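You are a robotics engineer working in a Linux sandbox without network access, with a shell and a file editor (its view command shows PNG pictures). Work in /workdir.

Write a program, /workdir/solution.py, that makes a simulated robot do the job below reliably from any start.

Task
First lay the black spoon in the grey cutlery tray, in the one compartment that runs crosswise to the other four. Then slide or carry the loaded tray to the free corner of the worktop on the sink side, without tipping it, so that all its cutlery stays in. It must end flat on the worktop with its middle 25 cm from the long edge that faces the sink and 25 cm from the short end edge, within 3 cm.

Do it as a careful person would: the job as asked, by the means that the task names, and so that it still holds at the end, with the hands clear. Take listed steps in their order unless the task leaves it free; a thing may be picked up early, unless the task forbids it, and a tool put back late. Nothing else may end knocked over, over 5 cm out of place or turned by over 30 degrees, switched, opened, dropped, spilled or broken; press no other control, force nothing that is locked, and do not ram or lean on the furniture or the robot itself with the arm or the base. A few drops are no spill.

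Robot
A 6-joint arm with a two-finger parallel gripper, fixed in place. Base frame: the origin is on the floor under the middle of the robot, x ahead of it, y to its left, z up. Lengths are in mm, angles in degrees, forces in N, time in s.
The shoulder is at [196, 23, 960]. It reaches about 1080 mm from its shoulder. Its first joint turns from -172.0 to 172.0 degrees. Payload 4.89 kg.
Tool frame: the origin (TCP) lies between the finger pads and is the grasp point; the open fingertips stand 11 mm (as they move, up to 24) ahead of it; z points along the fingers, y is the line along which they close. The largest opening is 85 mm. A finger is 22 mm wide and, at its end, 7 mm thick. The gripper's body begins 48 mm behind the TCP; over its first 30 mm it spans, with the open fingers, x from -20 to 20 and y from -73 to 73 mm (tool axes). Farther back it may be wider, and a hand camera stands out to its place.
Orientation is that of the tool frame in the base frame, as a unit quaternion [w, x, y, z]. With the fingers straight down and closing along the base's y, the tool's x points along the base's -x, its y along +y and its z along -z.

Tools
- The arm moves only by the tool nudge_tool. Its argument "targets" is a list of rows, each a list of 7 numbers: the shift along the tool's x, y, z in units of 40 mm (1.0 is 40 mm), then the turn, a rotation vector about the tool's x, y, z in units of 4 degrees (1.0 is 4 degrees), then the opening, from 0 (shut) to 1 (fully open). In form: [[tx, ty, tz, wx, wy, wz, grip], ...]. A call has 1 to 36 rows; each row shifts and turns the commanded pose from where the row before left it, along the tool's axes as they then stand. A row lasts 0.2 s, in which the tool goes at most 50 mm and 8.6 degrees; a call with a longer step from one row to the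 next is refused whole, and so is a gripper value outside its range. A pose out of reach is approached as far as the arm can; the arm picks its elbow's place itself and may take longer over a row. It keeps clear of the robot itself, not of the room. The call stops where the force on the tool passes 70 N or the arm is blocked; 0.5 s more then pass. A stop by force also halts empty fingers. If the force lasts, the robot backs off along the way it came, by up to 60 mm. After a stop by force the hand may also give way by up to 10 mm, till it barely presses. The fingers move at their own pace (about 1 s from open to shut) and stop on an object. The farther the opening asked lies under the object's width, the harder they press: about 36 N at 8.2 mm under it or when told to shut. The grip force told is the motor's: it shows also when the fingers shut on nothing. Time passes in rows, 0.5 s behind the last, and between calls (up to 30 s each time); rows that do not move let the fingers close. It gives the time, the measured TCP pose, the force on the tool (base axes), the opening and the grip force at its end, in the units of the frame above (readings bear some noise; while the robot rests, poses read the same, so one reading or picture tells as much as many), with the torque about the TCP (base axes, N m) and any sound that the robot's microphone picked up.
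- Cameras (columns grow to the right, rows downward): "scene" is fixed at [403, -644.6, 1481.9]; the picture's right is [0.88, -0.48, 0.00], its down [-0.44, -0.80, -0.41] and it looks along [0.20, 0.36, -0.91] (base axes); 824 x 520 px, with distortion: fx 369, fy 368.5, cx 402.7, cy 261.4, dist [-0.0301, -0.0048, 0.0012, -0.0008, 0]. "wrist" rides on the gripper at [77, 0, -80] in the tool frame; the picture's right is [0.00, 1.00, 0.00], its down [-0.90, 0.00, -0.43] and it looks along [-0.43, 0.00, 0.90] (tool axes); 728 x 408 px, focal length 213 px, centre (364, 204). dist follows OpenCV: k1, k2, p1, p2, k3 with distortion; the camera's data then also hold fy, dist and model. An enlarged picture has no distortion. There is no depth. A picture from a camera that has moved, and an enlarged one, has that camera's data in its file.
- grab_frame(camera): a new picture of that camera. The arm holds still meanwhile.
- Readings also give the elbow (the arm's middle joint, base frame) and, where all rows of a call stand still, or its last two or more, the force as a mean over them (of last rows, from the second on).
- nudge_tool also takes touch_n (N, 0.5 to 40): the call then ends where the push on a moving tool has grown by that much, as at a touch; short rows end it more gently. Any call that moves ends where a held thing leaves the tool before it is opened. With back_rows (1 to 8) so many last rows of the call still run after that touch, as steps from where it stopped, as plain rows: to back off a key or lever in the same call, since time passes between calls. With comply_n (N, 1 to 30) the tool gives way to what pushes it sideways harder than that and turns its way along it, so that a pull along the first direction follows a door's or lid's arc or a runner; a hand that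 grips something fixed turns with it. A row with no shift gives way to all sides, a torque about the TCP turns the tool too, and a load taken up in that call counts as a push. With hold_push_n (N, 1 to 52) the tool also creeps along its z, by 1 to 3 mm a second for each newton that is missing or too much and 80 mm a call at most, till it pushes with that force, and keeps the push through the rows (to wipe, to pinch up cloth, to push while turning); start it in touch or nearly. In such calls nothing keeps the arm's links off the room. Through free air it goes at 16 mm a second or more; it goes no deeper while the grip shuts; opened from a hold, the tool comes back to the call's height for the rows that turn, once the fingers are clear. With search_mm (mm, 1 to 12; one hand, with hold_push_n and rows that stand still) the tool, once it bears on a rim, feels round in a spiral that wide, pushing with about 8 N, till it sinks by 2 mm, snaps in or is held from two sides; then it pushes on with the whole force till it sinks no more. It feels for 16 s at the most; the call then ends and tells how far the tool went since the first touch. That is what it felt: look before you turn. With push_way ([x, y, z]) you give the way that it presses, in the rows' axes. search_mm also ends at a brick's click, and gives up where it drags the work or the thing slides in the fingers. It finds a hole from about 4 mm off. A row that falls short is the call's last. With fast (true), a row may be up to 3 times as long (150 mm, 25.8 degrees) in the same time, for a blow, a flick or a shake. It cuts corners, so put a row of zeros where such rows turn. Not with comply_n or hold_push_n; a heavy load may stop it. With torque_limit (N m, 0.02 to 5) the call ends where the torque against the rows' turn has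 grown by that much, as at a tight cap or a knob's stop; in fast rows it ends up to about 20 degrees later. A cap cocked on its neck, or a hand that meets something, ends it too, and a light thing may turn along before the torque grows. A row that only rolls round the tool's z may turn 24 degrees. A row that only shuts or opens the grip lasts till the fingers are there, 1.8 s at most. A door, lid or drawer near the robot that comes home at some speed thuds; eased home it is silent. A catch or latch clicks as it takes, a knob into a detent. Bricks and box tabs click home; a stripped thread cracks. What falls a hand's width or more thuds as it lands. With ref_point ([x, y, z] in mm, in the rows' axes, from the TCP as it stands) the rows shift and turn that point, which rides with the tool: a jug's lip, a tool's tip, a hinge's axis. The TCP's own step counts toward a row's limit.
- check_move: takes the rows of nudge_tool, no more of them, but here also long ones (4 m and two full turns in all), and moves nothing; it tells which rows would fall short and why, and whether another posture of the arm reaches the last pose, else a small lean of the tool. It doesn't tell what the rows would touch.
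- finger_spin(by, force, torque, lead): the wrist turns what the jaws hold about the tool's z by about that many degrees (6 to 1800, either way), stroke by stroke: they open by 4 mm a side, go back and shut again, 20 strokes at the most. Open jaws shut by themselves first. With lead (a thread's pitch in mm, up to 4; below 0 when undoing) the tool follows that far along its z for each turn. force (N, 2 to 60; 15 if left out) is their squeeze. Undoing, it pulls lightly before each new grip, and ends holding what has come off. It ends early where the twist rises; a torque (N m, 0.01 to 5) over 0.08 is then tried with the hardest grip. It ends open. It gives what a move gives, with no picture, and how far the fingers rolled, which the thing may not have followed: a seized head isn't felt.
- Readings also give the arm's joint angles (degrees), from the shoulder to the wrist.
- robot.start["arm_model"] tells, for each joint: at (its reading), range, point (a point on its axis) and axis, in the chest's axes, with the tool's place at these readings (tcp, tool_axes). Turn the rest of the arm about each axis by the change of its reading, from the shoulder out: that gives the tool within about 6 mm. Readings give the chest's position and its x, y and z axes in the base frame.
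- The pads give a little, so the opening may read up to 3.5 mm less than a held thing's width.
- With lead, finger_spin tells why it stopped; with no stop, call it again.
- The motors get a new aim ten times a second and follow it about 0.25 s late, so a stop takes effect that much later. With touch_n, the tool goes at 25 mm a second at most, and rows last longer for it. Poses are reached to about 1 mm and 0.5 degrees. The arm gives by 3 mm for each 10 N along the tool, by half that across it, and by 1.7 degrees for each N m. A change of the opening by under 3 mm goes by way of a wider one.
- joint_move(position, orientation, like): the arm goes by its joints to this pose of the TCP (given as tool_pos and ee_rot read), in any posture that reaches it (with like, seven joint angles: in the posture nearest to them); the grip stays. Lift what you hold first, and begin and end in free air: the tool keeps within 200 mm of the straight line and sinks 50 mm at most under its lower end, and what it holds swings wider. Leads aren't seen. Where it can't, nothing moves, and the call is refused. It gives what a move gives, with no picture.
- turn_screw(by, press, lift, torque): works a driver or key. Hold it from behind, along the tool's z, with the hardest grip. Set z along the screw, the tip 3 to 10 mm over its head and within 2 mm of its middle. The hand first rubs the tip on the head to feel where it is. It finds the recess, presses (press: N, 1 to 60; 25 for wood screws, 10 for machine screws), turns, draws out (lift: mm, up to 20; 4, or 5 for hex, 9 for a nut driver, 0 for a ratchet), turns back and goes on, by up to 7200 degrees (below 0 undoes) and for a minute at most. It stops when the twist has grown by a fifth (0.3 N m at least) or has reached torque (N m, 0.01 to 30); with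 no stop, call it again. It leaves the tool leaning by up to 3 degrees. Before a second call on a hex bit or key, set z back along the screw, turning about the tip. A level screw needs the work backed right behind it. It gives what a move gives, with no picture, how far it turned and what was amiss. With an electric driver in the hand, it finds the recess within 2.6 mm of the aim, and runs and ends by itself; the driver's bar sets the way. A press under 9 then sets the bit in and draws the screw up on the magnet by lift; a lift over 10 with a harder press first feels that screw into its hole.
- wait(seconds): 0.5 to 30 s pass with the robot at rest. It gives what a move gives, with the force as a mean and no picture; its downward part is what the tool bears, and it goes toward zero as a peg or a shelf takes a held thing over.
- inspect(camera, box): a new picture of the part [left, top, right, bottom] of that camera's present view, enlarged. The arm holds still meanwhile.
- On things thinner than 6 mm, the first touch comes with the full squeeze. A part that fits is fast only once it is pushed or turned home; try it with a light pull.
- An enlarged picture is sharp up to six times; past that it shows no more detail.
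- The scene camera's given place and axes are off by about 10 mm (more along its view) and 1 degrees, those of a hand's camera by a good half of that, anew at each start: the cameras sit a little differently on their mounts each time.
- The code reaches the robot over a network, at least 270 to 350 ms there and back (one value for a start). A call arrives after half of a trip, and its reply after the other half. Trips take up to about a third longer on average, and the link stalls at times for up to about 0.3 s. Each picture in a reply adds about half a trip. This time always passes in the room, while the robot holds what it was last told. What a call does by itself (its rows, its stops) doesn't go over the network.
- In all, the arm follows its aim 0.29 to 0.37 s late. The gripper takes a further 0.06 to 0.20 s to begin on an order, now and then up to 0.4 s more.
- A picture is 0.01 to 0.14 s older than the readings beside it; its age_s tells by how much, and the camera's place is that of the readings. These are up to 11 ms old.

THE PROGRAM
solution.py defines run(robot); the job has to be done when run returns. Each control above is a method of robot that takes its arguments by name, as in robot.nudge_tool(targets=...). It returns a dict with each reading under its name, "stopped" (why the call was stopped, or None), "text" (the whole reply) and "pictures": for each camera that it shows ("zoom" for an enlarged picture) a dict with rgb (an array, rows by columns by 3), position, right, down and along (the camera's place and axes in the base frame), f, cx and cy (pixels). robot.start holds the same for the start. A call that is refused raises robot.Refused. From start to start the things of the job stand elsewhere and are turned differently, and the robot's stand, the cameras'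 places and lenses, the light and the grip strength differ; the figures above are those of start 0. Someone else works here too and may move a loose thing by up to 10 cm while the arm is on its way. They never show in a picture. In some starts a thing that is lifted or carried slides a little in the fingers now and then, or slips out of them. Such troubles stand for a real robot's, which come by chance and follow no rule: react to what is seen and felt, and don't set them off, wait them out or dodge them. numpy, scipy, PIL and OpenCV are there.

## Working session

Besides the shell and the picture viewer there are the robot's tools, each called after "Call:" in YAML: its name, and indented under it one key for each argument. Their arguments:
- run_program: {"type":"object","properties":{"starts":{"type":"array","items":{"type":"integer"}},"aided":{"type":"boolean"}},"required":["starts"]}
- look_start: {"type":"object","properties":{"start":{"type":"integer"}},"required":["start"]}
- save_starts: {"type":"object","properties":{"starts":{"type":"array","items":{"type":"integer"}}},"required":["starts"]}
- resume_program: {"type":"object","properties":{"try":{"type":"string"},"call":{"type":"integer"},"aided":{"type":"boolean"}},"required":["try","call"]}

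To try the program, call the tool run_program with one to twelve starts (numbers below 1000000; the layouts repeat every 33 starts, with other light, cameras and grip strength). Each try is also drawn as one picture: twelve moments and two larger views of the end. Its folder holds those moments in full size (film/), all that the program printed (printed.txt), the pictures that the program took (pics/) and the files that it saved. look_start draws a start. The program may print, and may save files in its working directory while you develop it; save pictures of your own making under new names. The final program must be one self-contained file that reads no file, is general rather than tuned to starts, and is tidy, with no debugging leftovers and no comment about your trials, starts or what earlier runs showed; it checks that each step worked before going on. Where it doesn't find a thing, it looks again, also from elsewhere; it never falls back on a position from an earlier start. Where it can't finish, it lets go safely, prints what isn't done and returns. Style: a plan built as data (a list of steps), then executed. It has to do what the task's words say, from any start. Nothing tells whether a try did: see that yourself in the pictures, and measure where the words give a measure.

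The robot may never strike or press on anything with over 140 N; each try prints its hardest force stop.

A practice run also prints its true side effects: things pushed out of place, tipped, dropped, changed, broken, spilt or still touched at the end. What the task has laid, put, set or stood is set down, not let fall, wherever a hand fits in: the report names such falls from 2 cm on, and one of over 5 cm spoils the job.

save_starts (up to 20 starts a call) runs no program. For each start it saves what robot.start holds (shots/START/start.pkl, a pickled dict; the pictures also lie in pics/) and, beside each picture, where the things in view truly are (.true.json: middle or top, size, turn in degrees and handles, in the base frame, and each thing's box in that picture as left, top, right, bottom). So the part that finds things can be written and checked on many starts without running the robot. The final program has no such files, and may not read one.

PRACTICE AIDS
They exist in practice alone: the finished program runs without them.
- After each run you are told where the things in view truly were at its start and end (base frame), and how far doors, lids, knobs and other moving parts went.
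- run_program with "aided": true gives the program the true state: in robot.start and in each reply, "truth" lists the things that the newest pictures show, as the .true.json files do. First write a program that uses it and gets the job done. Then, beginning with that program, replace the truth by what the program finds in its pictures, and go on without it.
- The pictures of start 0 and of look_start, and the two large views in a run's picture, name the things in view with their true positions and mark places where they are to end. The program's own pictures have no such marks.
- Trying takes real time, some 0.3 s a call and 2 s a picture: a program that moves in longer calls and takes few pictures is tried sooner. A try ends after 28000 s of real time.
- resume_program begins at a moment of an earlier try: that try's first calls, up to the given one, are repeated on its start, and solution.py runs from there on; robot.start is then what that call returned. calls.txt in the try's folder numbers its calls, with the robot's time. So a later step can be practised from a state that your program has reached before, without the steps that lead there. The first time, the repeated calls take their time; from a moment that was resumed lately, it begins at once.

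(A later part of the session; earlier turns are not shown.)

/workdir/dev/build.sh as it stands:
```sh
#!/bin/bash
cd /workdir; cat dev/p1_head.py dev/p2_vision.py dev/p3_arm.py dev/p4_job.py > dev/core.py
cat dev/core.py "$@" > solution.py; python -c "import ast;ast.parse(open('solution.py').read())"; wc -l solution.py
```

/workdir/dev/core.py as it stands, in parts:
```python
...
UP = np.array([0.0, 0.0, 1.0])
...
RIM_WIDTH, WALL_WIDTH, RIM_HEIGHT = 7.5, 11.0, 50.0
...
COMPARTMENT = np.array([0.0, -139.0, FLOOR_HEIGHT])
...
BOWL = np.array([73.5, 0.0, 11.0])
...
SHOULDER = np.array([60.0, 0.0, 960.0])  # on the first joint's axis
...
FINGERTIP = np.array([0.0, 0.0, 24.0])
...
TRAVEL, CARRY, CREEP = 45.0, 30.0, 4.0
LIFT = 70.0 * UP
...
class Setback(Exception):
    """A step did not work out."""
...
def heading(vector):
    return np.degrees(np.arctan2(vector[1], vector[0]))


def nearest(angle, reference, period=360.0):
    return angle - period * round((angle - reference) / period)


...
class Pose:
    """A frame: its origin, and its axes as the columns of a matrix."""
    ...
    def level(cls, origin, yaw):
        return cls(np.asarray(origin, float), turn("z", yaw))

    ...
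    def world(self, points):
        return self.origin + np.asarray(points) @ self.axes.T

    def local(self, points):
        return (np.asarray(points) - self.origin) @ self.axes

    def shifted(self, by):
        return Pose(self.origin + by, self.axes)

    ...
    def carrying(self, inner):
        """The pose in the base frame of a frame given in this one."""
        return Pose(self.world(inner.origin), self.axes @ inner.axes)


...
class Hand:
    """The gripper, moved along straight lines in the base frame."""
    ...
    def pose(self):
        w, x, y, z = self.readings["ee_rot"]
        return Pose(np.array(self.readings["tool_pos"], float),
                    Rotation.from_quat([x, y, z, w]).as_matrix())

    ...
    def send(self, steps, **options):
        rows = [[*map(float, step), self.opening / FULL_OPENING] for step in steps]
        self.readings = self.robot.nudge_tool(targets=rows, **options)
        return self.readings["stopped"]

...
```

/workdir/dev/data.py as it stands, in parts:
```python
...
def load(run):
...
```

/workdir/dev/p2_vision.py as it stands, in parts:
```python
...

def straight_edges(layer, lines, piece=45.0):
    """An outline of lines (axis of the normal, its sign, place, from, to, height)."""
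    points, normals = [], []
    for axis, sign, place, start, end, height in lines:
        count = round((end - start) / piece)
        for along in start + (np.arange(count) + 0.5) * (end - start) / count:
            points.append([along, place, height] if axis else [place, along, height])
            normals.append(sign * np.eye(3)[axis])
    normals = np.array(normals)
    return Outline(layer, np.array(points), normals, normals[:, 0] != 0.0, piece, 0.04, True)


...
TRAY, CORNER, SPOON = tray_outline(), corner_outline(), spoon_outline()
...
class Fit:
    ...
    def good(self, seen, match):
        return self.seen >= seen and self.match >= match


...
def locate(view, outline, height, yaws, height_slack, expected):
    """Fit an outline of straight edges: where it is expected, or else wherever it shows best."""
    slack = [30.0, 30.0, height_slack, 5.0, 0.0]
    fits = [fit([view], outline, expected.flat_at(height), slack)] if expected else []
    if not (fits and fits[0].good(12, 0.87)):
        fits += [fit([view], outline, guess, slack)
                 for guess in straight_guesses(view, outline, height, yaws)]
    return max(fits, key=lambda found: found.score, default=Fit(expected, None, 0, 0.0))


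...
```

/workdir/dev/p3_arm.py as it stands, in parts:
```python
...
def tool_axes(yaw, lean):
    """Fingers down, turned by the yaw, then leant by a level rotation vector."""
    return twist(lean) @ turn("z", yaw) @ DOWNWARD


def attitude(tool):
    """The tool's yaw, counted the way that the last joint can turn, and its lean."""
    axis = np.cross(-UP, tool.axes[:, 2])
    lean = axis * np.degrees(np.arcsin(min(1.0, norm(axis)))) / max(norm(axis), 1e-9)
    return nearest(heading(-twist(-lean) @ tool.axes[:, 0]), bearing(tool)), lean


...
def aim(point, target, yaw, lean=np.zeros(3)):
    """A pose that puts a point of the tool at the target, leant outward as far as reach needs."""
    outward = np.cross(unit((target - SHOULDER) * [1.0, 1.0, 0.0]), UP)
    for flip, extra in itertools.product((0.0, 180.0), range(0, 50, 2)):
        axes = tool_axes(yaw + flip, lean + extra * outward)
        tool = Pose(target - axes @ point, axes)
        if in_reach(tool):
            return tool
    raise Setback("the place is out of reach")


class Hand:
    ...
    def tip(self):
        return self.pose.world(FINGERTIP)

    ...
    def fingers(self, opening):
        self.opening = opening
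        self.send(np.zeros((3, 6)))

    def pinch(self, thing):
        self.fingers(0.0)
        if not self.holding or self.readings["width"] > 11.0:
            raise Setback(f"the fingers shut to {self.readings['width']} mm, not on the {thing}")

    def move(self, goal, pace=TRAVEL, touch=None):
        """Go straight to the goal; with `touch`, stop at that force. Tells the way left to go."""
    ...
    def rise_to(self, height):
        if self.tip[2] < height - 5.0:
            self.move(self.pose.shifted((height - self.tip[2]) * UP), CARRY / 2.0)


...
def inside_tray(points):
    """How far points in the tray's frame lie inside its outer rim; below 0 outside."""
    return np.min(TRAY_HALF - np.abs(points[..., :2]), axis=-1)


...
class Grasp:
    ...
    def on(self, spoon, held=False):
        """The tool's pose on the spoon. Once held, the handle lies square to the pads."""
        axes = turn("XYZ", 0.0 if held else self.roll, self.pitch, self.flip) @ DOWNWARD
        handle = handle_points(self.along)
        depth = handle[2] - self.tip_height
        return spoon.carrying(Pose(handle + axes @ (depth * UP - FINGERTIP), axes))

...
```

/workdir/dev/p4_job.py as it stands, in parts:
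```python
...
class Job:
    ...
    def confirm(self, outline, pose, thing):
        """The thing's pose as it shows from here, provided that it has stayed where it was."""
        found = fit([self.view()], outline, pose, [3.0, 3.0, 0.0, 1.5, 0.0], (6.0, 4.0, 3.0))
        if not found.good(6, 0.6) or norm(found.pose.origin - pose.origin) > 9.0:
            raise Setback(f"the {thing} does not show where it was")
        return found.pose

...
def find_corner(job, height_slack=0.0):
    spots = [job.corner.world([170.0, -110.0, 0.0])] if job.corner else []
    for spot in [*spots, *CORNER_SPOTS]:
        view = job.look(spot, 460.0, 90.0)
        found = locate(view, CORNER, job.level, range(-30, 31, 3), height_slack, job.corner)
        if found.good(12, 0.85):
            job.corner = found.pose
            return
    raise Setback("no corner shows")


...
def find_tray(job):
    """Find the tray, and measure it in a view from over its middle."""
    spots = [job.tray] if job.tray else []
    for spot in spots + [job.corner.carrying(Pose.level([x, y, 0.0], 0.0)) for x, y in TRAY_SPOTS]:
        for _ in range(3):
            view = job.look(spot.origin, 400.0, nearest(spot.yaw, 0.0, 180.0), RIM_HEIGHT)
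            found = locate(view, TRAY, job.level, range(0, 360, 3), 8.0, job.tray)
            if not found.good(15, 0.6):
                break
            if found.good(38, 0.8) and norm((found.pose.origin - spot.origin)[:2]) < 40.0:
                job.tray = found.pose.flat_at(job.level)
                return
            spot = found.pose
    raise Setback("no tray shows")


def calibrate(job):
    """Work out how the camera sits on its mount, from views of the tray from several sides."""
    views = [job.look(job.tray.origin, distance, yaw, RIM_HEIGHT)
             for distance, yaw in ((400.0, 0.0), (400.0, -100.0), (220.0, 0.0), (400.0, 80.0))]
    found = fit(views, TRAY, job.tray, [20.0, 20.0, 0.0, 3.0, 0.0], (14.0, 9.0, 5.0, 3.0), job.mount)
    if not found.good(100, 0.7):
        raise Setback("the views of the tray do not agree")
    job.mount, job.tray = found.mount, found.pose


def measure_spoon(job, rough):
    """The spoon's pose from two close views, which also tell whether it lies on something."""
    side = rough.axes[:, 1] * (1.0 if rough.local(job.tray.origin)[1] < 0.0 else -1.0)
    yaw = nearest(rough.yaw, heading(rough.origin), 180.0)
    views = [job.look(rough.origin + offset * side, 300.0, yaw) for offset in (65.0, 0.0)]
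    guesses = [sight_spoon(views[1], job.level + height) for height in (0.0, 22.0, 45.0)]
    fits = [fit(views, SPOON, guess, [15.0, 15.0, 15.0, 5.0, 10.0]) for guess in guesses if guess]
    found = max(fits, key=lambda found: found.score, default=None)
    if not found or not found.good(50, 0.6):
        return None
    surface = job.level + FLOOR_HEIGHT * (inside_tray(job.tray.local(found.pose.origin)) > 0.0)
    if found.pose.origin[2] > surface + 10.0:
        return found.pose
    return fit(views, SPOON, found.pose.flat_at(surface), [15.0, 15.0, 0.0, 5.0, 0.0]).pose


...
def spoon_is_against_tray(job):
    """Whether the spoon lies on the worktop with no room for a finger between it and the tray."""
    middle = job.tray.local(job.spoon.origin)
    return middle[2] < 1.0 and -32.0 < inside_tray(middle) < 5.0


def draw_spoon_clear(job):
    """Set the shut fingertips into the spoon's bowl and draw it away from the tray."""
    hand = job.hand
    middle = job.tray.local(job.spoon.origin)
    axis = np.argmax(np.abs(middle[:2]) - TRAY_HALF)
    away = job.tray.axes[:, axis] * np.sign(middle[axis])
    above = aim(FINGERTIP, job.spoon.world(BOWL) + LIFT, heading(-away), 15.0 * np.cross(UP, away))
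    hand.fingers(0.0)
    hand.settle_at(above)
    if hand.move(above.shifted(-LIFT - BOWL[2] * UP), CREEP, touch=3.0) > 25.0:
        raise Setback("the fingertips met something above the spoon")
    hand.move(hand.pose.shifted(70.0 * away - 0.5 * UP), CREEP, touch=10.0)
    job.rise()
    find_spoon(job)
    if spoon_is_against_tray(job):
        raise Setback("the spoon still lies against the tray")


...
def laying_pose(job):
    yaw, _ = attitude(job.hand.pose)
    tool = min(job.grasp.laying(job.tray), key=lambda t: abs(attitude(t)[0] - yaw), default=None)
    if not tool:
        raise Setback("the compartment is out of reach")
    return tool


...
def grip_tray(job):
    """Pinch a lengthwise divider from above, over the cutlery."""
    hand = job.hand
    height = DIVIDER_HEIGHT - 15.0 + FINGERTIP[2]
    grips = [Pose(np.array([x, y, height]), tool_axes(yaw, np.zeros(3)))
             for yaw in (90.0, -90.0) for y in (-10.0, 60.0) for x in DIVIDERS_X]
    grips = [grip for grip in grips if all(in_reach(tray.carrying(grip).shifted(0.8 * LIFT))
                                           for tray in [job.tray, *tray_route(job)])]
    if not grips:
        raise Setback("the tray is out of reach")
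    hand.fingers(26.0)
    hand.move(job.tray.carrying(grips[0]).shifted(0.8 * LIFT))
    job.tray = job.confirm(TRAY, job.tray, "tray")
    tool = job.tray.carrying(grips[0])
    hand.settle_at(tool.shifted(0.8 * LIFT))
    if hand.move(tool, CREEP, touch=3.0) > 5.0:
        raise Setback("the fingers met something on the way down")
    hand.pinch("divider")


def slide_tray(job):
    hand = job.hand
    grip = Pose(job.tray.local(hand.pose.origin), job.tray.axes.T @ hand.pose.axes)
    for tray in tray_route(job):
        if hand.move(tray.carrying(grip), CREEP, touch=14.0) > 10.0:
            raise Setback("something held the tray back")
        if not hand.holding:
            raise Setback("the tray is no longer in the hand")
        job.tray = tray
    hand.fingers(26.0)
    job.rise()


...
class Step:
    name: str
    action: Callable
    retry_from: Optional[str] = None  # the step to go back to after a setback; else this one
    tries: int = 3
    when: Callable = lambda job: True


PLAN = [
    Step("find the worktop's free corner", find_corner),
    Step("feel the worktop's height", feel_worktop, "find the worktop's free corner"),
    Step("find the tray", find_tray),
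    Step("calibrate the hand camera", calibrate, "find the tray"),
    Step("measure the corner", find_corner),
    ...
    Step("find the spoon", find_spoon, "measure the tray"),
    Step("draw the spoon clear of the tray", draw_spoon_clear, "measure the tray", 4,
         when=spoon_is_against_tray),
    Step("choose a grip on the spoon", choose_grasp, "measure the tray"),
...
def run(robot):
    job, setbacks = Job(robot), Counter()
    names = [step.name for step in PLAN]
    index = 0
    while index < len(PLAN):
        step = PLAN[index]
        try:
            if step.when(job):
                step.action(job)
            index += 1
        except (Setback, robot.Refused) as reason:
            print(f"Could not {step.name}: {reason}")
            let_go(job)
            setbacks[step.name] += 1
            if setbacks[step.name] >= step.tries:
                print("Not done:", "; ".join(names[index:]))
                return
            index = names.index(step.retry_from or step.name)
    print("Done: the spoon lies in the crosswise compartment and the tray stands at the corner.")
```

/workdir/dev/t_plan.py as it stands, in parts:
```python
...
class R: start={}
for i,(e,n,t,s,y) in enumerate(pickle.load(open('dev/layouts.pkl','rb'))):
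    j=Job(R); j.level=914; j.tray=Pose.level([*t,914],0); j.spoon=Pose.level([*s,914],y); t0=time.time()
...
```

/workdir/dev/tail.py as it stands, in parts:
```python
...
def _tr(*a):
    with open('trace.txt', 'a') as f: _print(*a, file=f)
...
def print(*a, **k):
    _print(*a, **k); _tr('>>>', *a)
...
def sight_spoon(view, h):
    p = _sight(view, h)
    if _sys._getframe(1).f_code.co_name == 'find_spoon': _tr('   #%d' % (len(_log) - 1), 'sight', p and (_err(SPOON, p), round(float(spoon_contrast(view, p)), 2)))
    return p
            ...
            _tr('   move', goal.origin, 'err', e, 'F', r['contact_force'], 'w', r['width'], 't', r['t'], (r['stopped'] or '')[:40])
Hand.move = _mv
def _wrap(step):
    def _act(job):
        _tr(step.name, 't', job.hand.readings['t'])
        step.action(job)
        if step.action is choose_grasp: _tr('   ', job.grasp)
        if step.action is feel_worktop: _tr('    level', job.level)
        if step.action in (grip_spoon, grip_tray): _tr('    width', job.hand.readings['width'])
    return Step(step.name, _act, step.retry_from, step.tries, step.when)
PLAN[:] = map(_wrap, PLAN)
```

View /workdir/runs/011_start15/film.png

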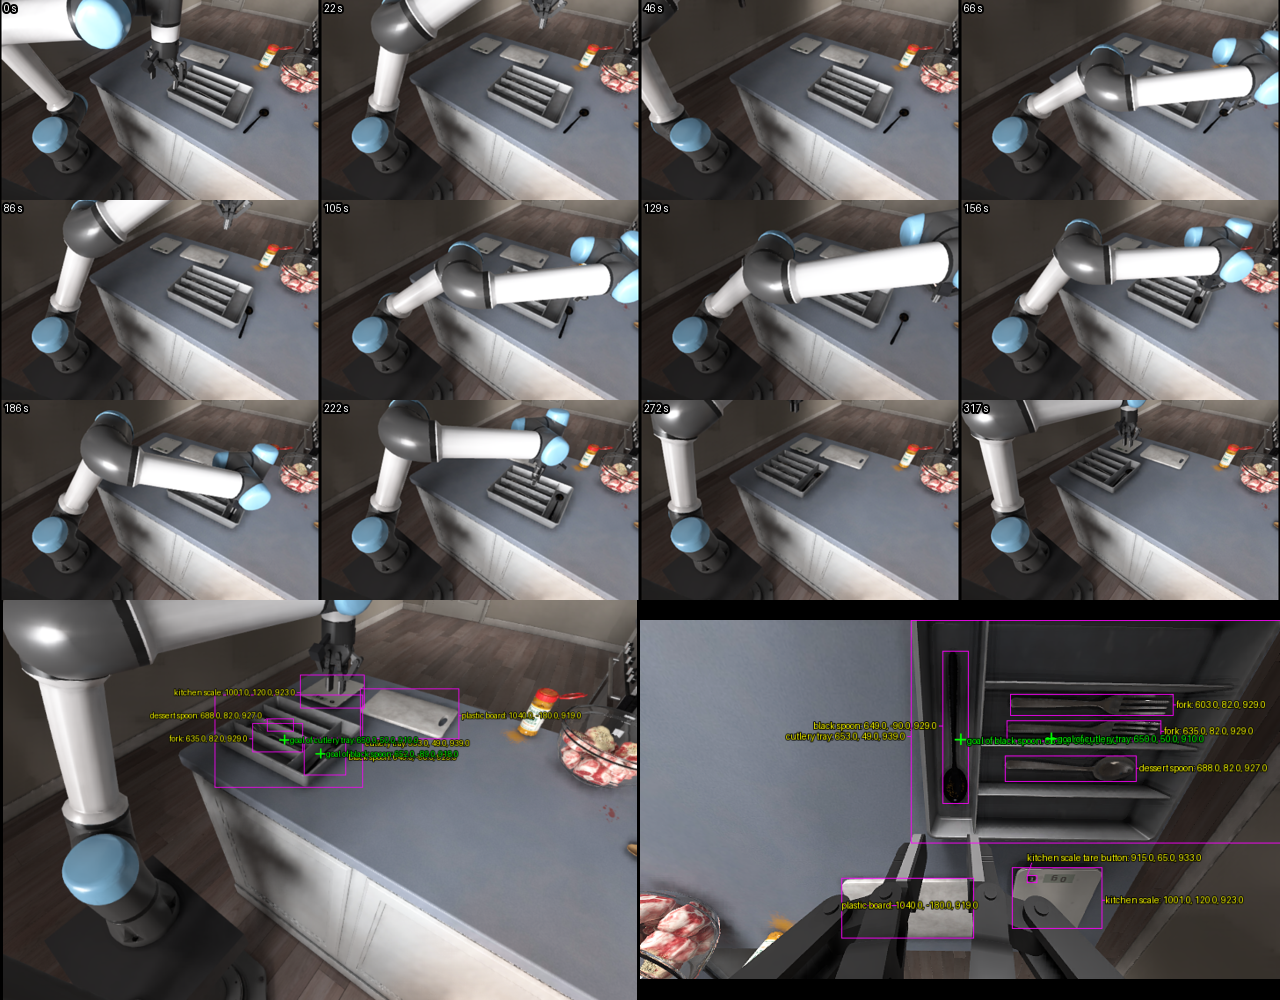

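```bash
cd /workdir; cat > dev/probe.py <<'E'

def run(robot):
    h=Hand(robot); h.opening=0.0
    print(robot.start['tool_pos'],robot.start['contact_force'],robot.start['wrist_torque'])
    a=h.pose.axes
    for i in range(12):
        st=h.send([[*(np.array([0,4.,0])@a/40),0,0,0]]*3,touch_n=14.)
        r=h.readings; print(r['tool_pos'],r['contact_force'],r['wrist_torque'],st and st[:50])
E
dev/build.sh dev/probe.py
```

```text
926 solution.py
```

Call:
resume_program:
  try: "011_start15"
  call: 111

```text
start 15: the program ran to its end; ended at 264 s after 12 calls; force stops 0; side effects: tray is still touched; picture: runs/012_start15/film.png
truly, at the start (base frame, mm): black spoon middle [649.0, -608.0, 925.0], turned -16.0 degrees; tray top [679.0, -504.0, 918.0], turned 180.0 degrees; cutlery tray middle [679.0, -366.0, 939.0], turned 180.0 degrees; fork middle [661.0, -333.0, 929.0], turned 90.0 degrees; dessert spoon middle [713.0, -333.0, 927.0], turned 90.0 degrees
truly, at the end (base frame, mm): black spoon middle [621.0, -613.0, 925.0], turned -13.0 degrees; tray top [653.0, -115.0, 918.0], turned 180.0 degrees; cutlery tray middle [653.0, 23.0, 939.0], turned 180.0 degrees; peninsula worktop top [815.0, -470.0, 914.0], turned 180.0 degrees; fork middle [635.0, 56.0, 929.0], turned 90.0 degrees; dessert spoon middle [687.0, 56.0, 927.0], turned 90.0 degrees; fork middle [603.0, 56.0, 929.0], turned 90.0 degrees; kitchen scale middle [1001.0, 120.0, 923.0], turned -90.0 degrees; plastic board middle [1040.0, -180.0, 919.0], turned -88.0 degrees
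[653.4, -131.5, 962.3] [0.4, 3.2, 3.7] [0.04, -0.02, -0.01]
[653.1, -121.5, 962.2] [-0.6, -2.7, 3.9] [-0.08, 0.0, -0.03] None
[652.9, -109.8, 962.5] [0.7, -2.8, 3.4] [-0.08, 0.01, 0.0] None
[653.0, -97.7, 962.5] [0.6, -2.7, 3.4] [0.03, 0.04, -0.01] None
[653.2, -85.2, 962.3] [-0.5, -3.0, 2.4] [-0.07, 0.0, 0.04] None
[653.1, -73.5, 962.3] [0.3, -3.4, 3.3] [-0.04, -0.03, -0.03] None
[652.8, -61.5, 962.6] [0.4, -2.9, 4.3] [-0.02, -0.01, -0.01] None
[653.1, -48.9, 962.4] [0.3, -2.6, 4.4] [-0.09, 0.0, 0.04] None
[653.0, -37.1, 962.2] [1.2, -2.0, 3.3] [-0.09, 0.02, -0.02] None
[653.1, -25.4, 962.3] [-0.2, -2.1, 4.4] [-0.03, 0.0, -0.02] None
[653.0, -13.2, 962.1] [-0.8, -2.9, 3.9] [-0.04, 0.03, 0.02] None
[652.7, -1.8, 962.3] [-0.7, -2.0, 3.7] [-0.09, 0.01, 0.03] None
[652.8, 10.5, 962.4] [0.1, -2.3, 2.8] [-0.11, -0.05, 0.0] None
```

```bash
cd /workdir; python - <<'E'
def sub(f,*pairs):
    s=open(f).read()
    for a,b in pairs:
        assert a in s,(f,a); s=s.replace(a,b)
    open(f,'w').write(s)
sub('dev/p3_arm.py',
('''    for flip, extra in itertools.product((0.0, 180.0), range(0, 50, 2)):
        axes = tool_axes(yaw + flip, lean + extra * outward)''','''    for extra in range(0, 50, 2):
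        axes = tool_axes(yaw, lean + extra * outward)'''),
('''            self.move(self.pose.shifted((height - self.tip[2]) * UP), CARRY / 2.0)''',
'''            above = np.array([*self.tip[:2], height])
            self.move(aim(FINGERTIP, above, *attitude(self.pose)), CARRY / 2.0)'''))
sub('dev/p2_vision.py',("piece=45.0","piece=30.0"),("fits[0].good(12, 0.87)","fits[0].good(17, 0.87)"))
sub('dev/p4_job.py',("found.good(12, 0.85)","found.good(17, 0.85)"),("found.good(15, 0.6)","found.good(22, 0.6)"),("found.good(38, 0.8)","found.good(56, 0.8)"),
("found.good(100, 0.7)","found.good(150, 0.7)"),
("job.tray.local(found.pose.origin)) > 0.0)","job.tray.local(found.pose.origin)) > WALL_WIDTH)"),
("-32.0 < inside_tray(middle) < 5.0","inside_tray(middle) > -32.0"),
('''    above = aim(FINGERTIP, job.spoon.world(BOWL) + LIFT, heading(-away), 15.0 * np.cross(UP, away))
''','''    bowl, pull = job.spoon.world(BOWL) + LIFT, 60.0 * away
    farther = max(bowl, bowl + pull, key=lambda point: norm(point - SHOULDER))
    yaw = nearest(heading(away), heading(bowl), 180.0)
    above = aim(FINGERTIP, farther, yaw, 15.0 * np.cross(UP, away)).shifted(bowl - farther)
'''),
("hand.pose.shifted(70.0 * away - 0.5 * UP)","hand.pose.shifted(pull - 0.5 * UP)"),
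("touch=14.0","touch=25.0"),
("for y in (-10.0, 60.0)","for y in (-20.0, 60.0)"),
('''    hand.pinch("divider")''','''    job.confirm(TRAY, job.tray, "tray")
    hand.pinch("divider")'''),
('''    when: Callable = lambda job: True
''','''    when: Callable = lambda job: True
    optional: bool = False  # the job goes on without it once its tries are used up
'''),
('''draw_spoon_clear, "measure the tray", 4,
         when=spoon_is_against_tray),''','''draw_spoon_clear, "measure the tray",
         when=spoon_is_against_tray, optional=True),'''),
("            if step.when(job):\n","            if setbacks[step.name] < step.tries and step.when(job):\n"),
("if setbacks[step.name] >= step.tries:","if setbacks[step.name] >= step.tries and not step.optional:"))
sub('dev/tail.py',("step.tries, step.when)","step.tries, step.when, step.optional)"),
("    if _sys._getframe(1).f_code.co_name == 'find_spoon'","    if _sys._getframe(1).f_code.co_name == 'find_spoon' or not p"),
("Hand.move = _mv\n","""Hand.move = _mv
_send = Hand.send
def _sd(self, steps, **o):
    s = _send(self, steps, **o)
    if o.get('touch_n', 0) > 20: _tr('      slide', self.readings['tool_pos'], self.readings['contact_force'])
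    return s
Hand.send = _sd
"""))
import pickle
lay=[l[2] for l in pickle.load(open('dev/layouts.pkl','rb'))]
open('dev/drop.py','w').write('''
# ======== practice only: let the spoon go in an awkward place once
_LAY = np.array(%r)
_CASES = {2: (-176, 0, 70), 5: (-176, 20, 70), 6: (-150, 50, 70), 8: (-105, 0, 70), 9: (-190, 35, 70), 12: (-165, 12, 70),
          13: (-186, 0, 70), 14: (-160, 0, 70), 16: (-120, 8, 70), 18: (-215, 80, 70), 20: (-180, -15, 70), 23: (-130, -25, 70)}
_dropped = []
def _drop(job):
    if _dropped: return
    _dropped.append(1)
    y, yaw, h = _CASES[int(np.argmin(norm(_LAY - job.tray.origin[:2], axis=1)))]
    flip = 0.0 if abs(nearest(job.grasp.on(job.tray.carrying(Pose.level(COMPARTMENT, 0.)), True).yaw - laying_pose(job).yaw, 0)) < 90 else 180.0
    job.hand.move(job.grasp.on(job.tray.carrying(Pose.level([0, y, 4 + h], yaw + flip)), True), CARRY)
    job.hand.fingers(50.0)
    raise Setback('practice drop')
PLAN.insert([s.name for s in PLAN].index('lay the spoon in the compartment'), Step('drop', _drop, 'measure the tray', 5, has_grasp))
'''%lay)
E
dev/build.sh dev/tail.py dev/drop.py; cat > dev/tr.sh <<'E'
#!/bin/bash
# tr.sh RUN [from-pattern] [to-pattern]
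sed -n "/${2:-^}/,\$p" /workdir/runs/$1/trace.txt | awk -v to="${3:-NEVERMATCH}" '$0~to{exit}1' | sed -E 's/ +/ /g; s/array//; s/stopped in row [0-9]+: //; s/\.0([],)])/\1/g; s/measure_spoon spoon/ms/; s/; the commanded.*//' | cut -c1-125
E
```

```text
1008 solution.py
```

Call:
run_program:
  starts: [2,5,6,8,9,12]
  aided: true

```text
start 2: the program ran to its end; ended at 301 s after 134 calls; force stops 0; side effects: none; picture: runs/013_start2/film.png
truly, at the start (base frame, mm): black spoon middle [636.0, -588.0, 925.0], turned 62.0 degrees; tray top [518.0, -393.0, 918.0], turned 180.0 degrees; cutlery tray middle [518.0, -255.0, 939.0], turned 180.0 degrees; peninsula worktop top [715.0, -370.0, 914.0], turned 180.0 degrees; dessert spoon middle [552.0, -222.0, 927.0], turned 90.0 degrees; fork middle [500.0, -222.0, 929.0], turned 90.0 degrees; fork middle [468.0, -222.0, 929.0], turned 90.0 degrees
truly, at the end (base frame, mm): black spoon middle [541.0, 6.0, 930.0], turned -7.0 degrees; tray top [548.0, 8.0, 918.0], turned 179.0 degrees; cutlery tray middle [549.0, 146.0, 939.0], turned 179.0 degrees; peninsula worktop top [715.0, -370.0, 914.0], turned 180.0 degrees; fork middle [532.0, 179.0, 929.0], turned 89.0 degrees; dessert spoon middle [584.0, 178.0, 927.0], turned 89.0 degrees; fork middle [500.0, 179.0, 929.0], turned 89.0 degrees; plastic board middle [940.0, -80.0, 919.0], turned -88.0 degrees
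truly, parts that move: curry jar flip lid turns from 0 (shut) to 170 (open) degrees: 152 at the start, 152 to 152 on the way, 152 at the end; curry jar inner flap turns from 0 (shut) to 110 (open) degrees: -0 at the start, -0 to -0 on the way, -0 at the end
Could not grip the spoon: the spoon does not show where it was
Could not drop: practice drop
Could not grip the spoon: the fingers shut to 0.0 mm, not on the spoon
Could not grip the spoon: the fingers shut to 0.2 mm, not on the spoon
The tray's middle is 249 mm from the long edge and 251 mm from the end edge.
Done: the spoon lies in the crosswise compartment and the tray stands at the corner.

start 5: the program ran to its end; ended at 223 s after 97 calls; force stops 0; side effects: none; picture: runs/013_start5/film.png
truly, at the start (base frame, mm): black spoon middle [408.0, -690.0, 925.0], turned 98.0 degrees; tray top [579.0, -411.0, 918.0], turned 180.0 degrees; cutlery tray middle [579.0, -273.0, 939.0], turned 180.0 degrees; peninsula worktop top [765.0, -420.0, 914.0], turned 180.0 degrees; fork middle [529.0, -240.0, 929.0], turned 90.0 degrees; fork middle [561.0, -240.0, 929.0], turned 90.0 degrees; dessert spoon middle [613.0, -240.0, 927.0], turned 90.0 degrees
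truly, at the end (base frame, mm): black spoon middle [601.0, -39.0, 929.0], turned -178.0 degrees; tray top [603.0, -38.0, 918.0], turned 180.0 degrees; cutlery tray middle [603.0, 100.0, 939.0], turned 180.0 degrees; peninsula worktop top [765.0, -420.0, 914.0], turned 180.0 degrees; dessert spoon middle [637.0, 133.0, 927.0], turned 90.0 degrees; fork middle [585.0, 133.0, 929.0], turned 90.0 degrees; fork middle [553.0, 133.0, 929.0], turned 90.0 degrees; kitchen scale tare button middle [904.0, 159.0, 933.0], slid to -0.0 (shut 0.0, open 2.0); plastic board middle [990.0, -130.0, 919.0], turned -88.0 degrees
truly, parts that move: kitchen scale tare button slides from 0 (shut) to 2 (open) mm: -0 at the start, -0 to -0 on the way, -0 at the end
Could not drop: practice drop
The tray's middle is 251 mm from the long edge and 247 mm from the end edge.
Done: the spoon lies in the crosswise compartment and the tray stands at the corner.

start 6: the program ran to its end; ended at 286 s after 133 calls; force stops 0; side effects: none; picture: runs/013_start6/film.png
truly, at the start (base frame, mm): black spoon middle [514.0, -595.0, 925.0], turned 174.0 degrees; tray top [664.0, -362.0, 918.0], turned 180.0 degrees; cutlery tray middle [664.0, -224.0, 939.0], turned 180.0 degrees; peninsula worktop top [765.0, -370.0, 914.0], turned 180.0 degrees; fork middle [614.0, -191.0, 929.0], turned 90.0 degrees; fork middle [646.0, -191.0, 929.0], turned 90.0 degrees; dessert spoon middle [698.0, -191.0, 927.0], turned 90.0 degrees
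truly, at the end (base frame, mm): black spoon middle [583.0, 4.0, 930.0], turned 176.0 degrees; tray top [597.0, 9.0, 918.0], turned -180.0 degrees; cutlery tray middle [597.0, 147.0, 939.0], turned -180.0 degrees; peninsula worktop top [765.0, -370.0, 914.0], turned 180.0 degrees; fork middle [578.0, 180.0, 929.0], turned 90.0 degrees; dessert spoon middle [630.0, 180.0, 927.0], turned 90.0 degrees; fork middle [546.0, 180.0, 929.0], turned 90.0 degrees; plastic board middle [990.0, -80.0, 919.0], turned -88.0 degrees
truly, parts that move: curry jar flip lid turns from 0 (shut) to 170 (open) degrees: 152 at the start, 152 to 152 on the way, 152 at the end; curry jar inner flap turns from 0 (shut) to 110 (open) degrees: -0 at the start, -0 to -0 on the way, -0 at the end
Could not carry the spoon to the tray: stopped in row 1: the held thing left the tool; the commanded pose is now the measured one
Could not drop: practice drop
Could not lay the spoon in the compartment: stopped in row 6: the held thing left the tool; the commanded pose is now the measured one
Could not grip the spoon: the fingers shut to 0.1 mm, not on the spoon
The tray's middle is 247 mm from the long edge and 252 mm from the end edge.
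Done: the spoon lies in the crosswise compartment and the tray stands at the corner.

start 8: the program ran to its end; ended at 360 s after 165 calls; force stops 0; side effects: none; picture: runs/013_start8/film.png
truly, at the start (base frame, mm): black spoon middle [540.0, -731.0, 925.0], turned 53.0 degrees; tray top [557.0, -402.0, 918.0], turned 180.0 degrees; cutlery tray middle [557.0, -264.0, 939.0], turned 180.0 degrees; peninsula worktop top [765.0, -420.0, 914.0], turned 180.0 degrees; fork middle [507.0, -231.0, 929.0], turned 90.0 degrees; fork middle [539.0, -231.0, 929.0], turned 90.0 degrees; dessert spoon middle [591.0, -231.0, 927.0], turned 90.0 degrees
truly, at the end (base frame, mm): black spoon middle [554.0, -393.0, 931.0], turned 11.0 degrees; tray top [558.0, -398.0, 918.0], turned -179.0 degrees; cutlery tray middle [556.0, -260.0, 939.0], turned -179.0 degrees; peninsula worktop top [765.0, -420.0, 914.0], turned 180.0 degrees; dessert spoon middle [590.0, -227.0, 927.0], turned 90.0 degrees; fork middle [538.0, -227.0, 929.0], turned 91.0 degrees; fork middle [506.0, -228.0, 929.0], turned 90.0 degrees; kitchen scale tare button middle [904.0, 161.0, 933.0], slid to -0.0 (shut 0.0, open 2.0)
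truly, parts that move: kitchen scale tare button slides from 0 (shut) to 2 (open) mm: -0 at the start, -0 to -0 on the way, -0 at the end
Could not grip the spoon: the spoon does not show where it was
Could not drop: practice drop
Could not see the spoon in the compartment: no black spoon shows
Could not find the spoon: no black spoon shows
Could not find the spoon: no black spoon shows
Could not find the spoon: no black spoon shows
Not done: find the spoon; draw the spoon clear of the tray; choose a grip on the spoon; grip the spoon; carry the spoon to the tray; drop; lay the spoon in the compartment; see the spoon in the compartment; look at the tray again; grip the tray; slide the tray to the corner; see the tray in its place; see the spoon still in the compartment

start 9: the program ran to its end; ended at 213 s after 95 calls; force stops 0; side effects: none; picture: runs/013_start9/film.png
truly, at the start (base frame, mm): black spoon middle [546.0, -526.0, 925.0], turned -162.0 degrees; tray top [564.0, -338.0, 918.0], turned 180.0 degrees; cutlery tray middle [564.0, -200.0, 939.0], turned 180.0 degrees; peninsula worktop top [715.0, -370.0, 914.0], turned 180.0 degrees; fork middle [514.0, -167.0, 929.0], turned 90.0 degrees; fork middle [546.0, -167.0, 929.0], turned 90.0 degrees; dessert spoon middle [598.0, -167.0, 927.0], turned 90.0 degrees
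truly, at the end (base frame, mm): black spoon middle [552.0, 11.0, 929.0], turned -178.0 degrees; tray top [551.0, 10.0, 918.0], turned -179.0 degrees; cutlery tray middle [549.0, 148.0, 939.0], turned -179.0 degrees; peninsula worktop top [715.0, -370.0, 914.0], turned 180.0 degrees; dessert spoon middle [583.0, 181.0, 927.0], turned 91.0 degrees; fork middle [531.0, 180.0, 929.0], turned 91.0 degrees; fork middle [499.0, 180.0, 929.0], turned 91.0 degrees; kitchen scale tare button middle [895.0, 165.0, 933.0], slid to -0.0 (shut 0.0, open 2.0); plastic board middle [940.0, -80.0, 919.0], turned -88.0 degrees
truly, parts that move: curry jar flip lid turns from 0 (shut) to 170 (open) degrees: 152 at the start, 152 to 152 on the way, 152 at the end; curry jar inner flap turns from 0 (shut) to 110 (open) degrees: -0 at the start, -0 to -0 on the way, -0 at the end; kitchen scale tare button slides from 0 (shut) to 2 (open) mm: -0 at the start, -0 to -0 on the way, -0 at the end
Could not drop: practice drop
The tray's middle is 248 mm from the long edge and 250 mm from the end edge.
Done: the spoon lies in the crosswise compartment and the tray stands at the corner.

start 12: the program ran to its end; ended at 284 s after 140 calls; force stops 0; side effects: none; picture: runs/013_start12/film.png
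truly, at the start (base frame, mm): black spoon middle [547.0, -641.0, 925.0], turned -49.0 degrees; tray top [654.0, -360.0, 918.0], turned 180.0 degrees; cutlery tray middle [654.0, -222.0, 939.0], turned 180.0 degrees; peninsula worktop top [715.0, -420.0, 914.0], turned 180.0 degrees; fork middle [636.0, -189.0, 929.0], turned 90.0 degrees; dessert spoon middle [688.0, -189.0, 927.0], turned 90.0 degrees
truly, at the end (base frame, mm): black spoon middle [650.0, -319.0, 931.0], turned 12.0 degrees; tray top [654.0, -327.0, 918.0], turned -177.0 degrees; cutlery tray middle [648.0, -189.0, 939.0], turned -177.0 degrees; peninsula worktop top [715.0, -420.0, 914.0], turned 180.0 degrees; fork middle [597.0, -159.0, 929.0], turned 93.0 degrees; fork middle [629.0, -158.0, 929.0], turned 93.0 degrees; dessert spoon middle [681.0, -155.0, 927.0], turned 93.0 degrees
truly, parts that move: curry jar flip lid turns from 0 (shut) to 170 (open) degrees: 152 at the start, 152 to 152 on the way, 152 at the end; curry jar inner flap turns from 0 (shut) to 110 (open) degrees: -0 at the start, -0 to -0 on the way, -0 at the end
Could not drop: practice drop
Could not lay the spoon in the compartment: stopped in row 1: the held thing left the tool; the commanded pose is now the measured one
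Could not lay the spoon in the compartment: stopped in row 17: the held thing left the tool; the commanded pose is now the measured one
Could not find the spoon: no black spoon shows
Could not find the spoon: no black spoon shows
Could not find the spoon: no black spoon shows
Not done: find the spoon; draw the spoon clear of the tray; choose a grip on the spoon; grip the spoon; carry the spoon to the tray; drop; lay the spoon in the compartment; see the spoon in the compartment; look at the tray again; grip the tray; slide the tray to the corner; see the tray in its place; see the spoon still in the compartment
```

```bash
cd /workdir; for s in 8 12; do echo == $s; dev/tr.sh 013_start$s '^drop' | grep -v "sight None" | head -62; done
```

```text
== 8
== 12
```

```bash
cd /workdir; for s in 8 12; do echo == $s; dev/tr.sh 013_start$s 'practice drop' | grep -vE "sight None|locate tray|^measure the tray| err \[[^F]*F .* t [0-9.]* $" | head -44; done
```

```text
== 8
>>> Could not drop: practice drop
find the spoon t 168.7
 #25 sight (([ 22.4, 34.8, -37. , 1.5, 5. ]), 0.95)
 #27 ms [-0.3 0.7 2.6 -0.1 5. ] 80 0.98 shift 5.5 
choose a grip on the spoon t 182.9
 Grasp(along=-25, tip_height=4, opening=20, pitch=0, roll=0, flip=0)
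grip the spoon t 182.9
 #28 confirm spoon [1.7 0.5 2.6 0.9 5. ] 15 1.0 shift 2.0 
 #29 confirm spoon [1.9 0.2 2.6 0.7 5. ] 9 1.0 shift 0.4 
 width 6.9
carry the spoon to the tray t 200.4
lay the spoon in the compartment t 205.1
see the spoon in the compartment t 216.6
>>> Could not see the spoon in the compartment: no black spoon shows
find the spoon t 255.2
>>> Could not find the spoon: no black spoon shows
find the spoon t 291.5
>>> Could not find the spoon: no black spoon shows
find the spoon t 327.3
>>> Could not find the spoon: no black spoon shows
>>> Not done: find the spoon; draw the spoon clear of the tray; choose a grip on the spoon; grip the spoon; carry the spoon t
== 12
>>> Could not drop: practice drop
find the spoon t 95.8
 #15 sight (([-3.2, -0.2, 0. , 0.8, 0. ]), 1.45)
 #17 ms [-1.7 -0.4 -2.6 0.7 0. ] 82 0.98 shift 2.8 
 #17 ms [-1.7 -0.4 -2.6 0.7 0. ] 82 0.98 shift 27.1 
 #17 ms [-1.7 -0.4 -2.6 0.7 0. ] 82 0.98 shift 53.1 
 #17 ms [-2.6 -0.9 0. 0.8 0. ] 82 1.0 shift 1.1 
choose a grip on the spoon t 110.3
 Grasp(along=5, tip_height=8, opening=30, pitch=0, roll=5, flip=0)
grip the spoon t 110.3
 #18 confirm spoon [-0.8 -0.7 0. 0.7 0. ] 23 1.0 shift 1.8 
 #19 confirm spoon [-0.9 -0.5 0. 0.8 0. ] 15 1.0 shift 0.2 
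 width 6.3
carry the spoon to the tray t 128.1
lay the spoon in the compartment t 132.4
 move [ 657.5 -328.4 950. ] err [-0.4 0.7 68.6] F [0.7, -0.3, -0.6] w 0.0 t 135.5 the held thing left th
>>> Could not lay the spoon in the compartment: the held thing left the tool
find the spoon t 138.2
 #21 sight (([-1.4, -0.1, -4. , -0.1, 0. ]), 1.08)
 #23 ms [-1.8 -0.8 -2.3 -0.3 0. ] 82 0.98 shift 1.8 
 #23 ms [-1.8 -0.8 -2.3 -0.3 0. ] 82 0.98 shift 22.0 
 #23 ms [-1.9 -0.8 -2.3 -0.3 0. ] 82 0.98 shift 47.8 
 #23 ms [-2. -1.1 0. -0.1 0. ] 82 0.98 shift 0.4 
choose a grip on the spoon t 146.5
 Grasp(along=-25, tip_height=12, opening=20, pitch=0, roll=-5, flip=0)
grip the spoon t 146.5
 #24 confirm spoon [-1. -0.8 0. -0.1 0. ] 17 1.0 shift 1.1 
 #25 confirm spoon [-0.9 -0.8 0. -0. 0. ] 11 1.0 shift 0.1 
 width 6.5
carry the spoon to the tray t 164.7
lay the spoon in the compartment t 167.0
 move [ 627.6 -329.8 954. ] err [-0.3 0.5 13. ] F [-0.1, 0.1, 0] w 0.0 t 172.9 the held thing left t
>>> Could not lay the spoon in the compartment: the held thing left the tool
find the spoon t 178.0
>>> Could not find the spoon: no black spoon shows
find the spoon t 214.3
>>> Could not find the spoon: no black spoon shows
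find the spoon t 250.6
>>> Could not find the spoon: no black spoon shows
>>> Not done: find the spoon; draw the spoon clear of the tray; choose a grip on the spoon; grip the spoon; carry the spoon t
```

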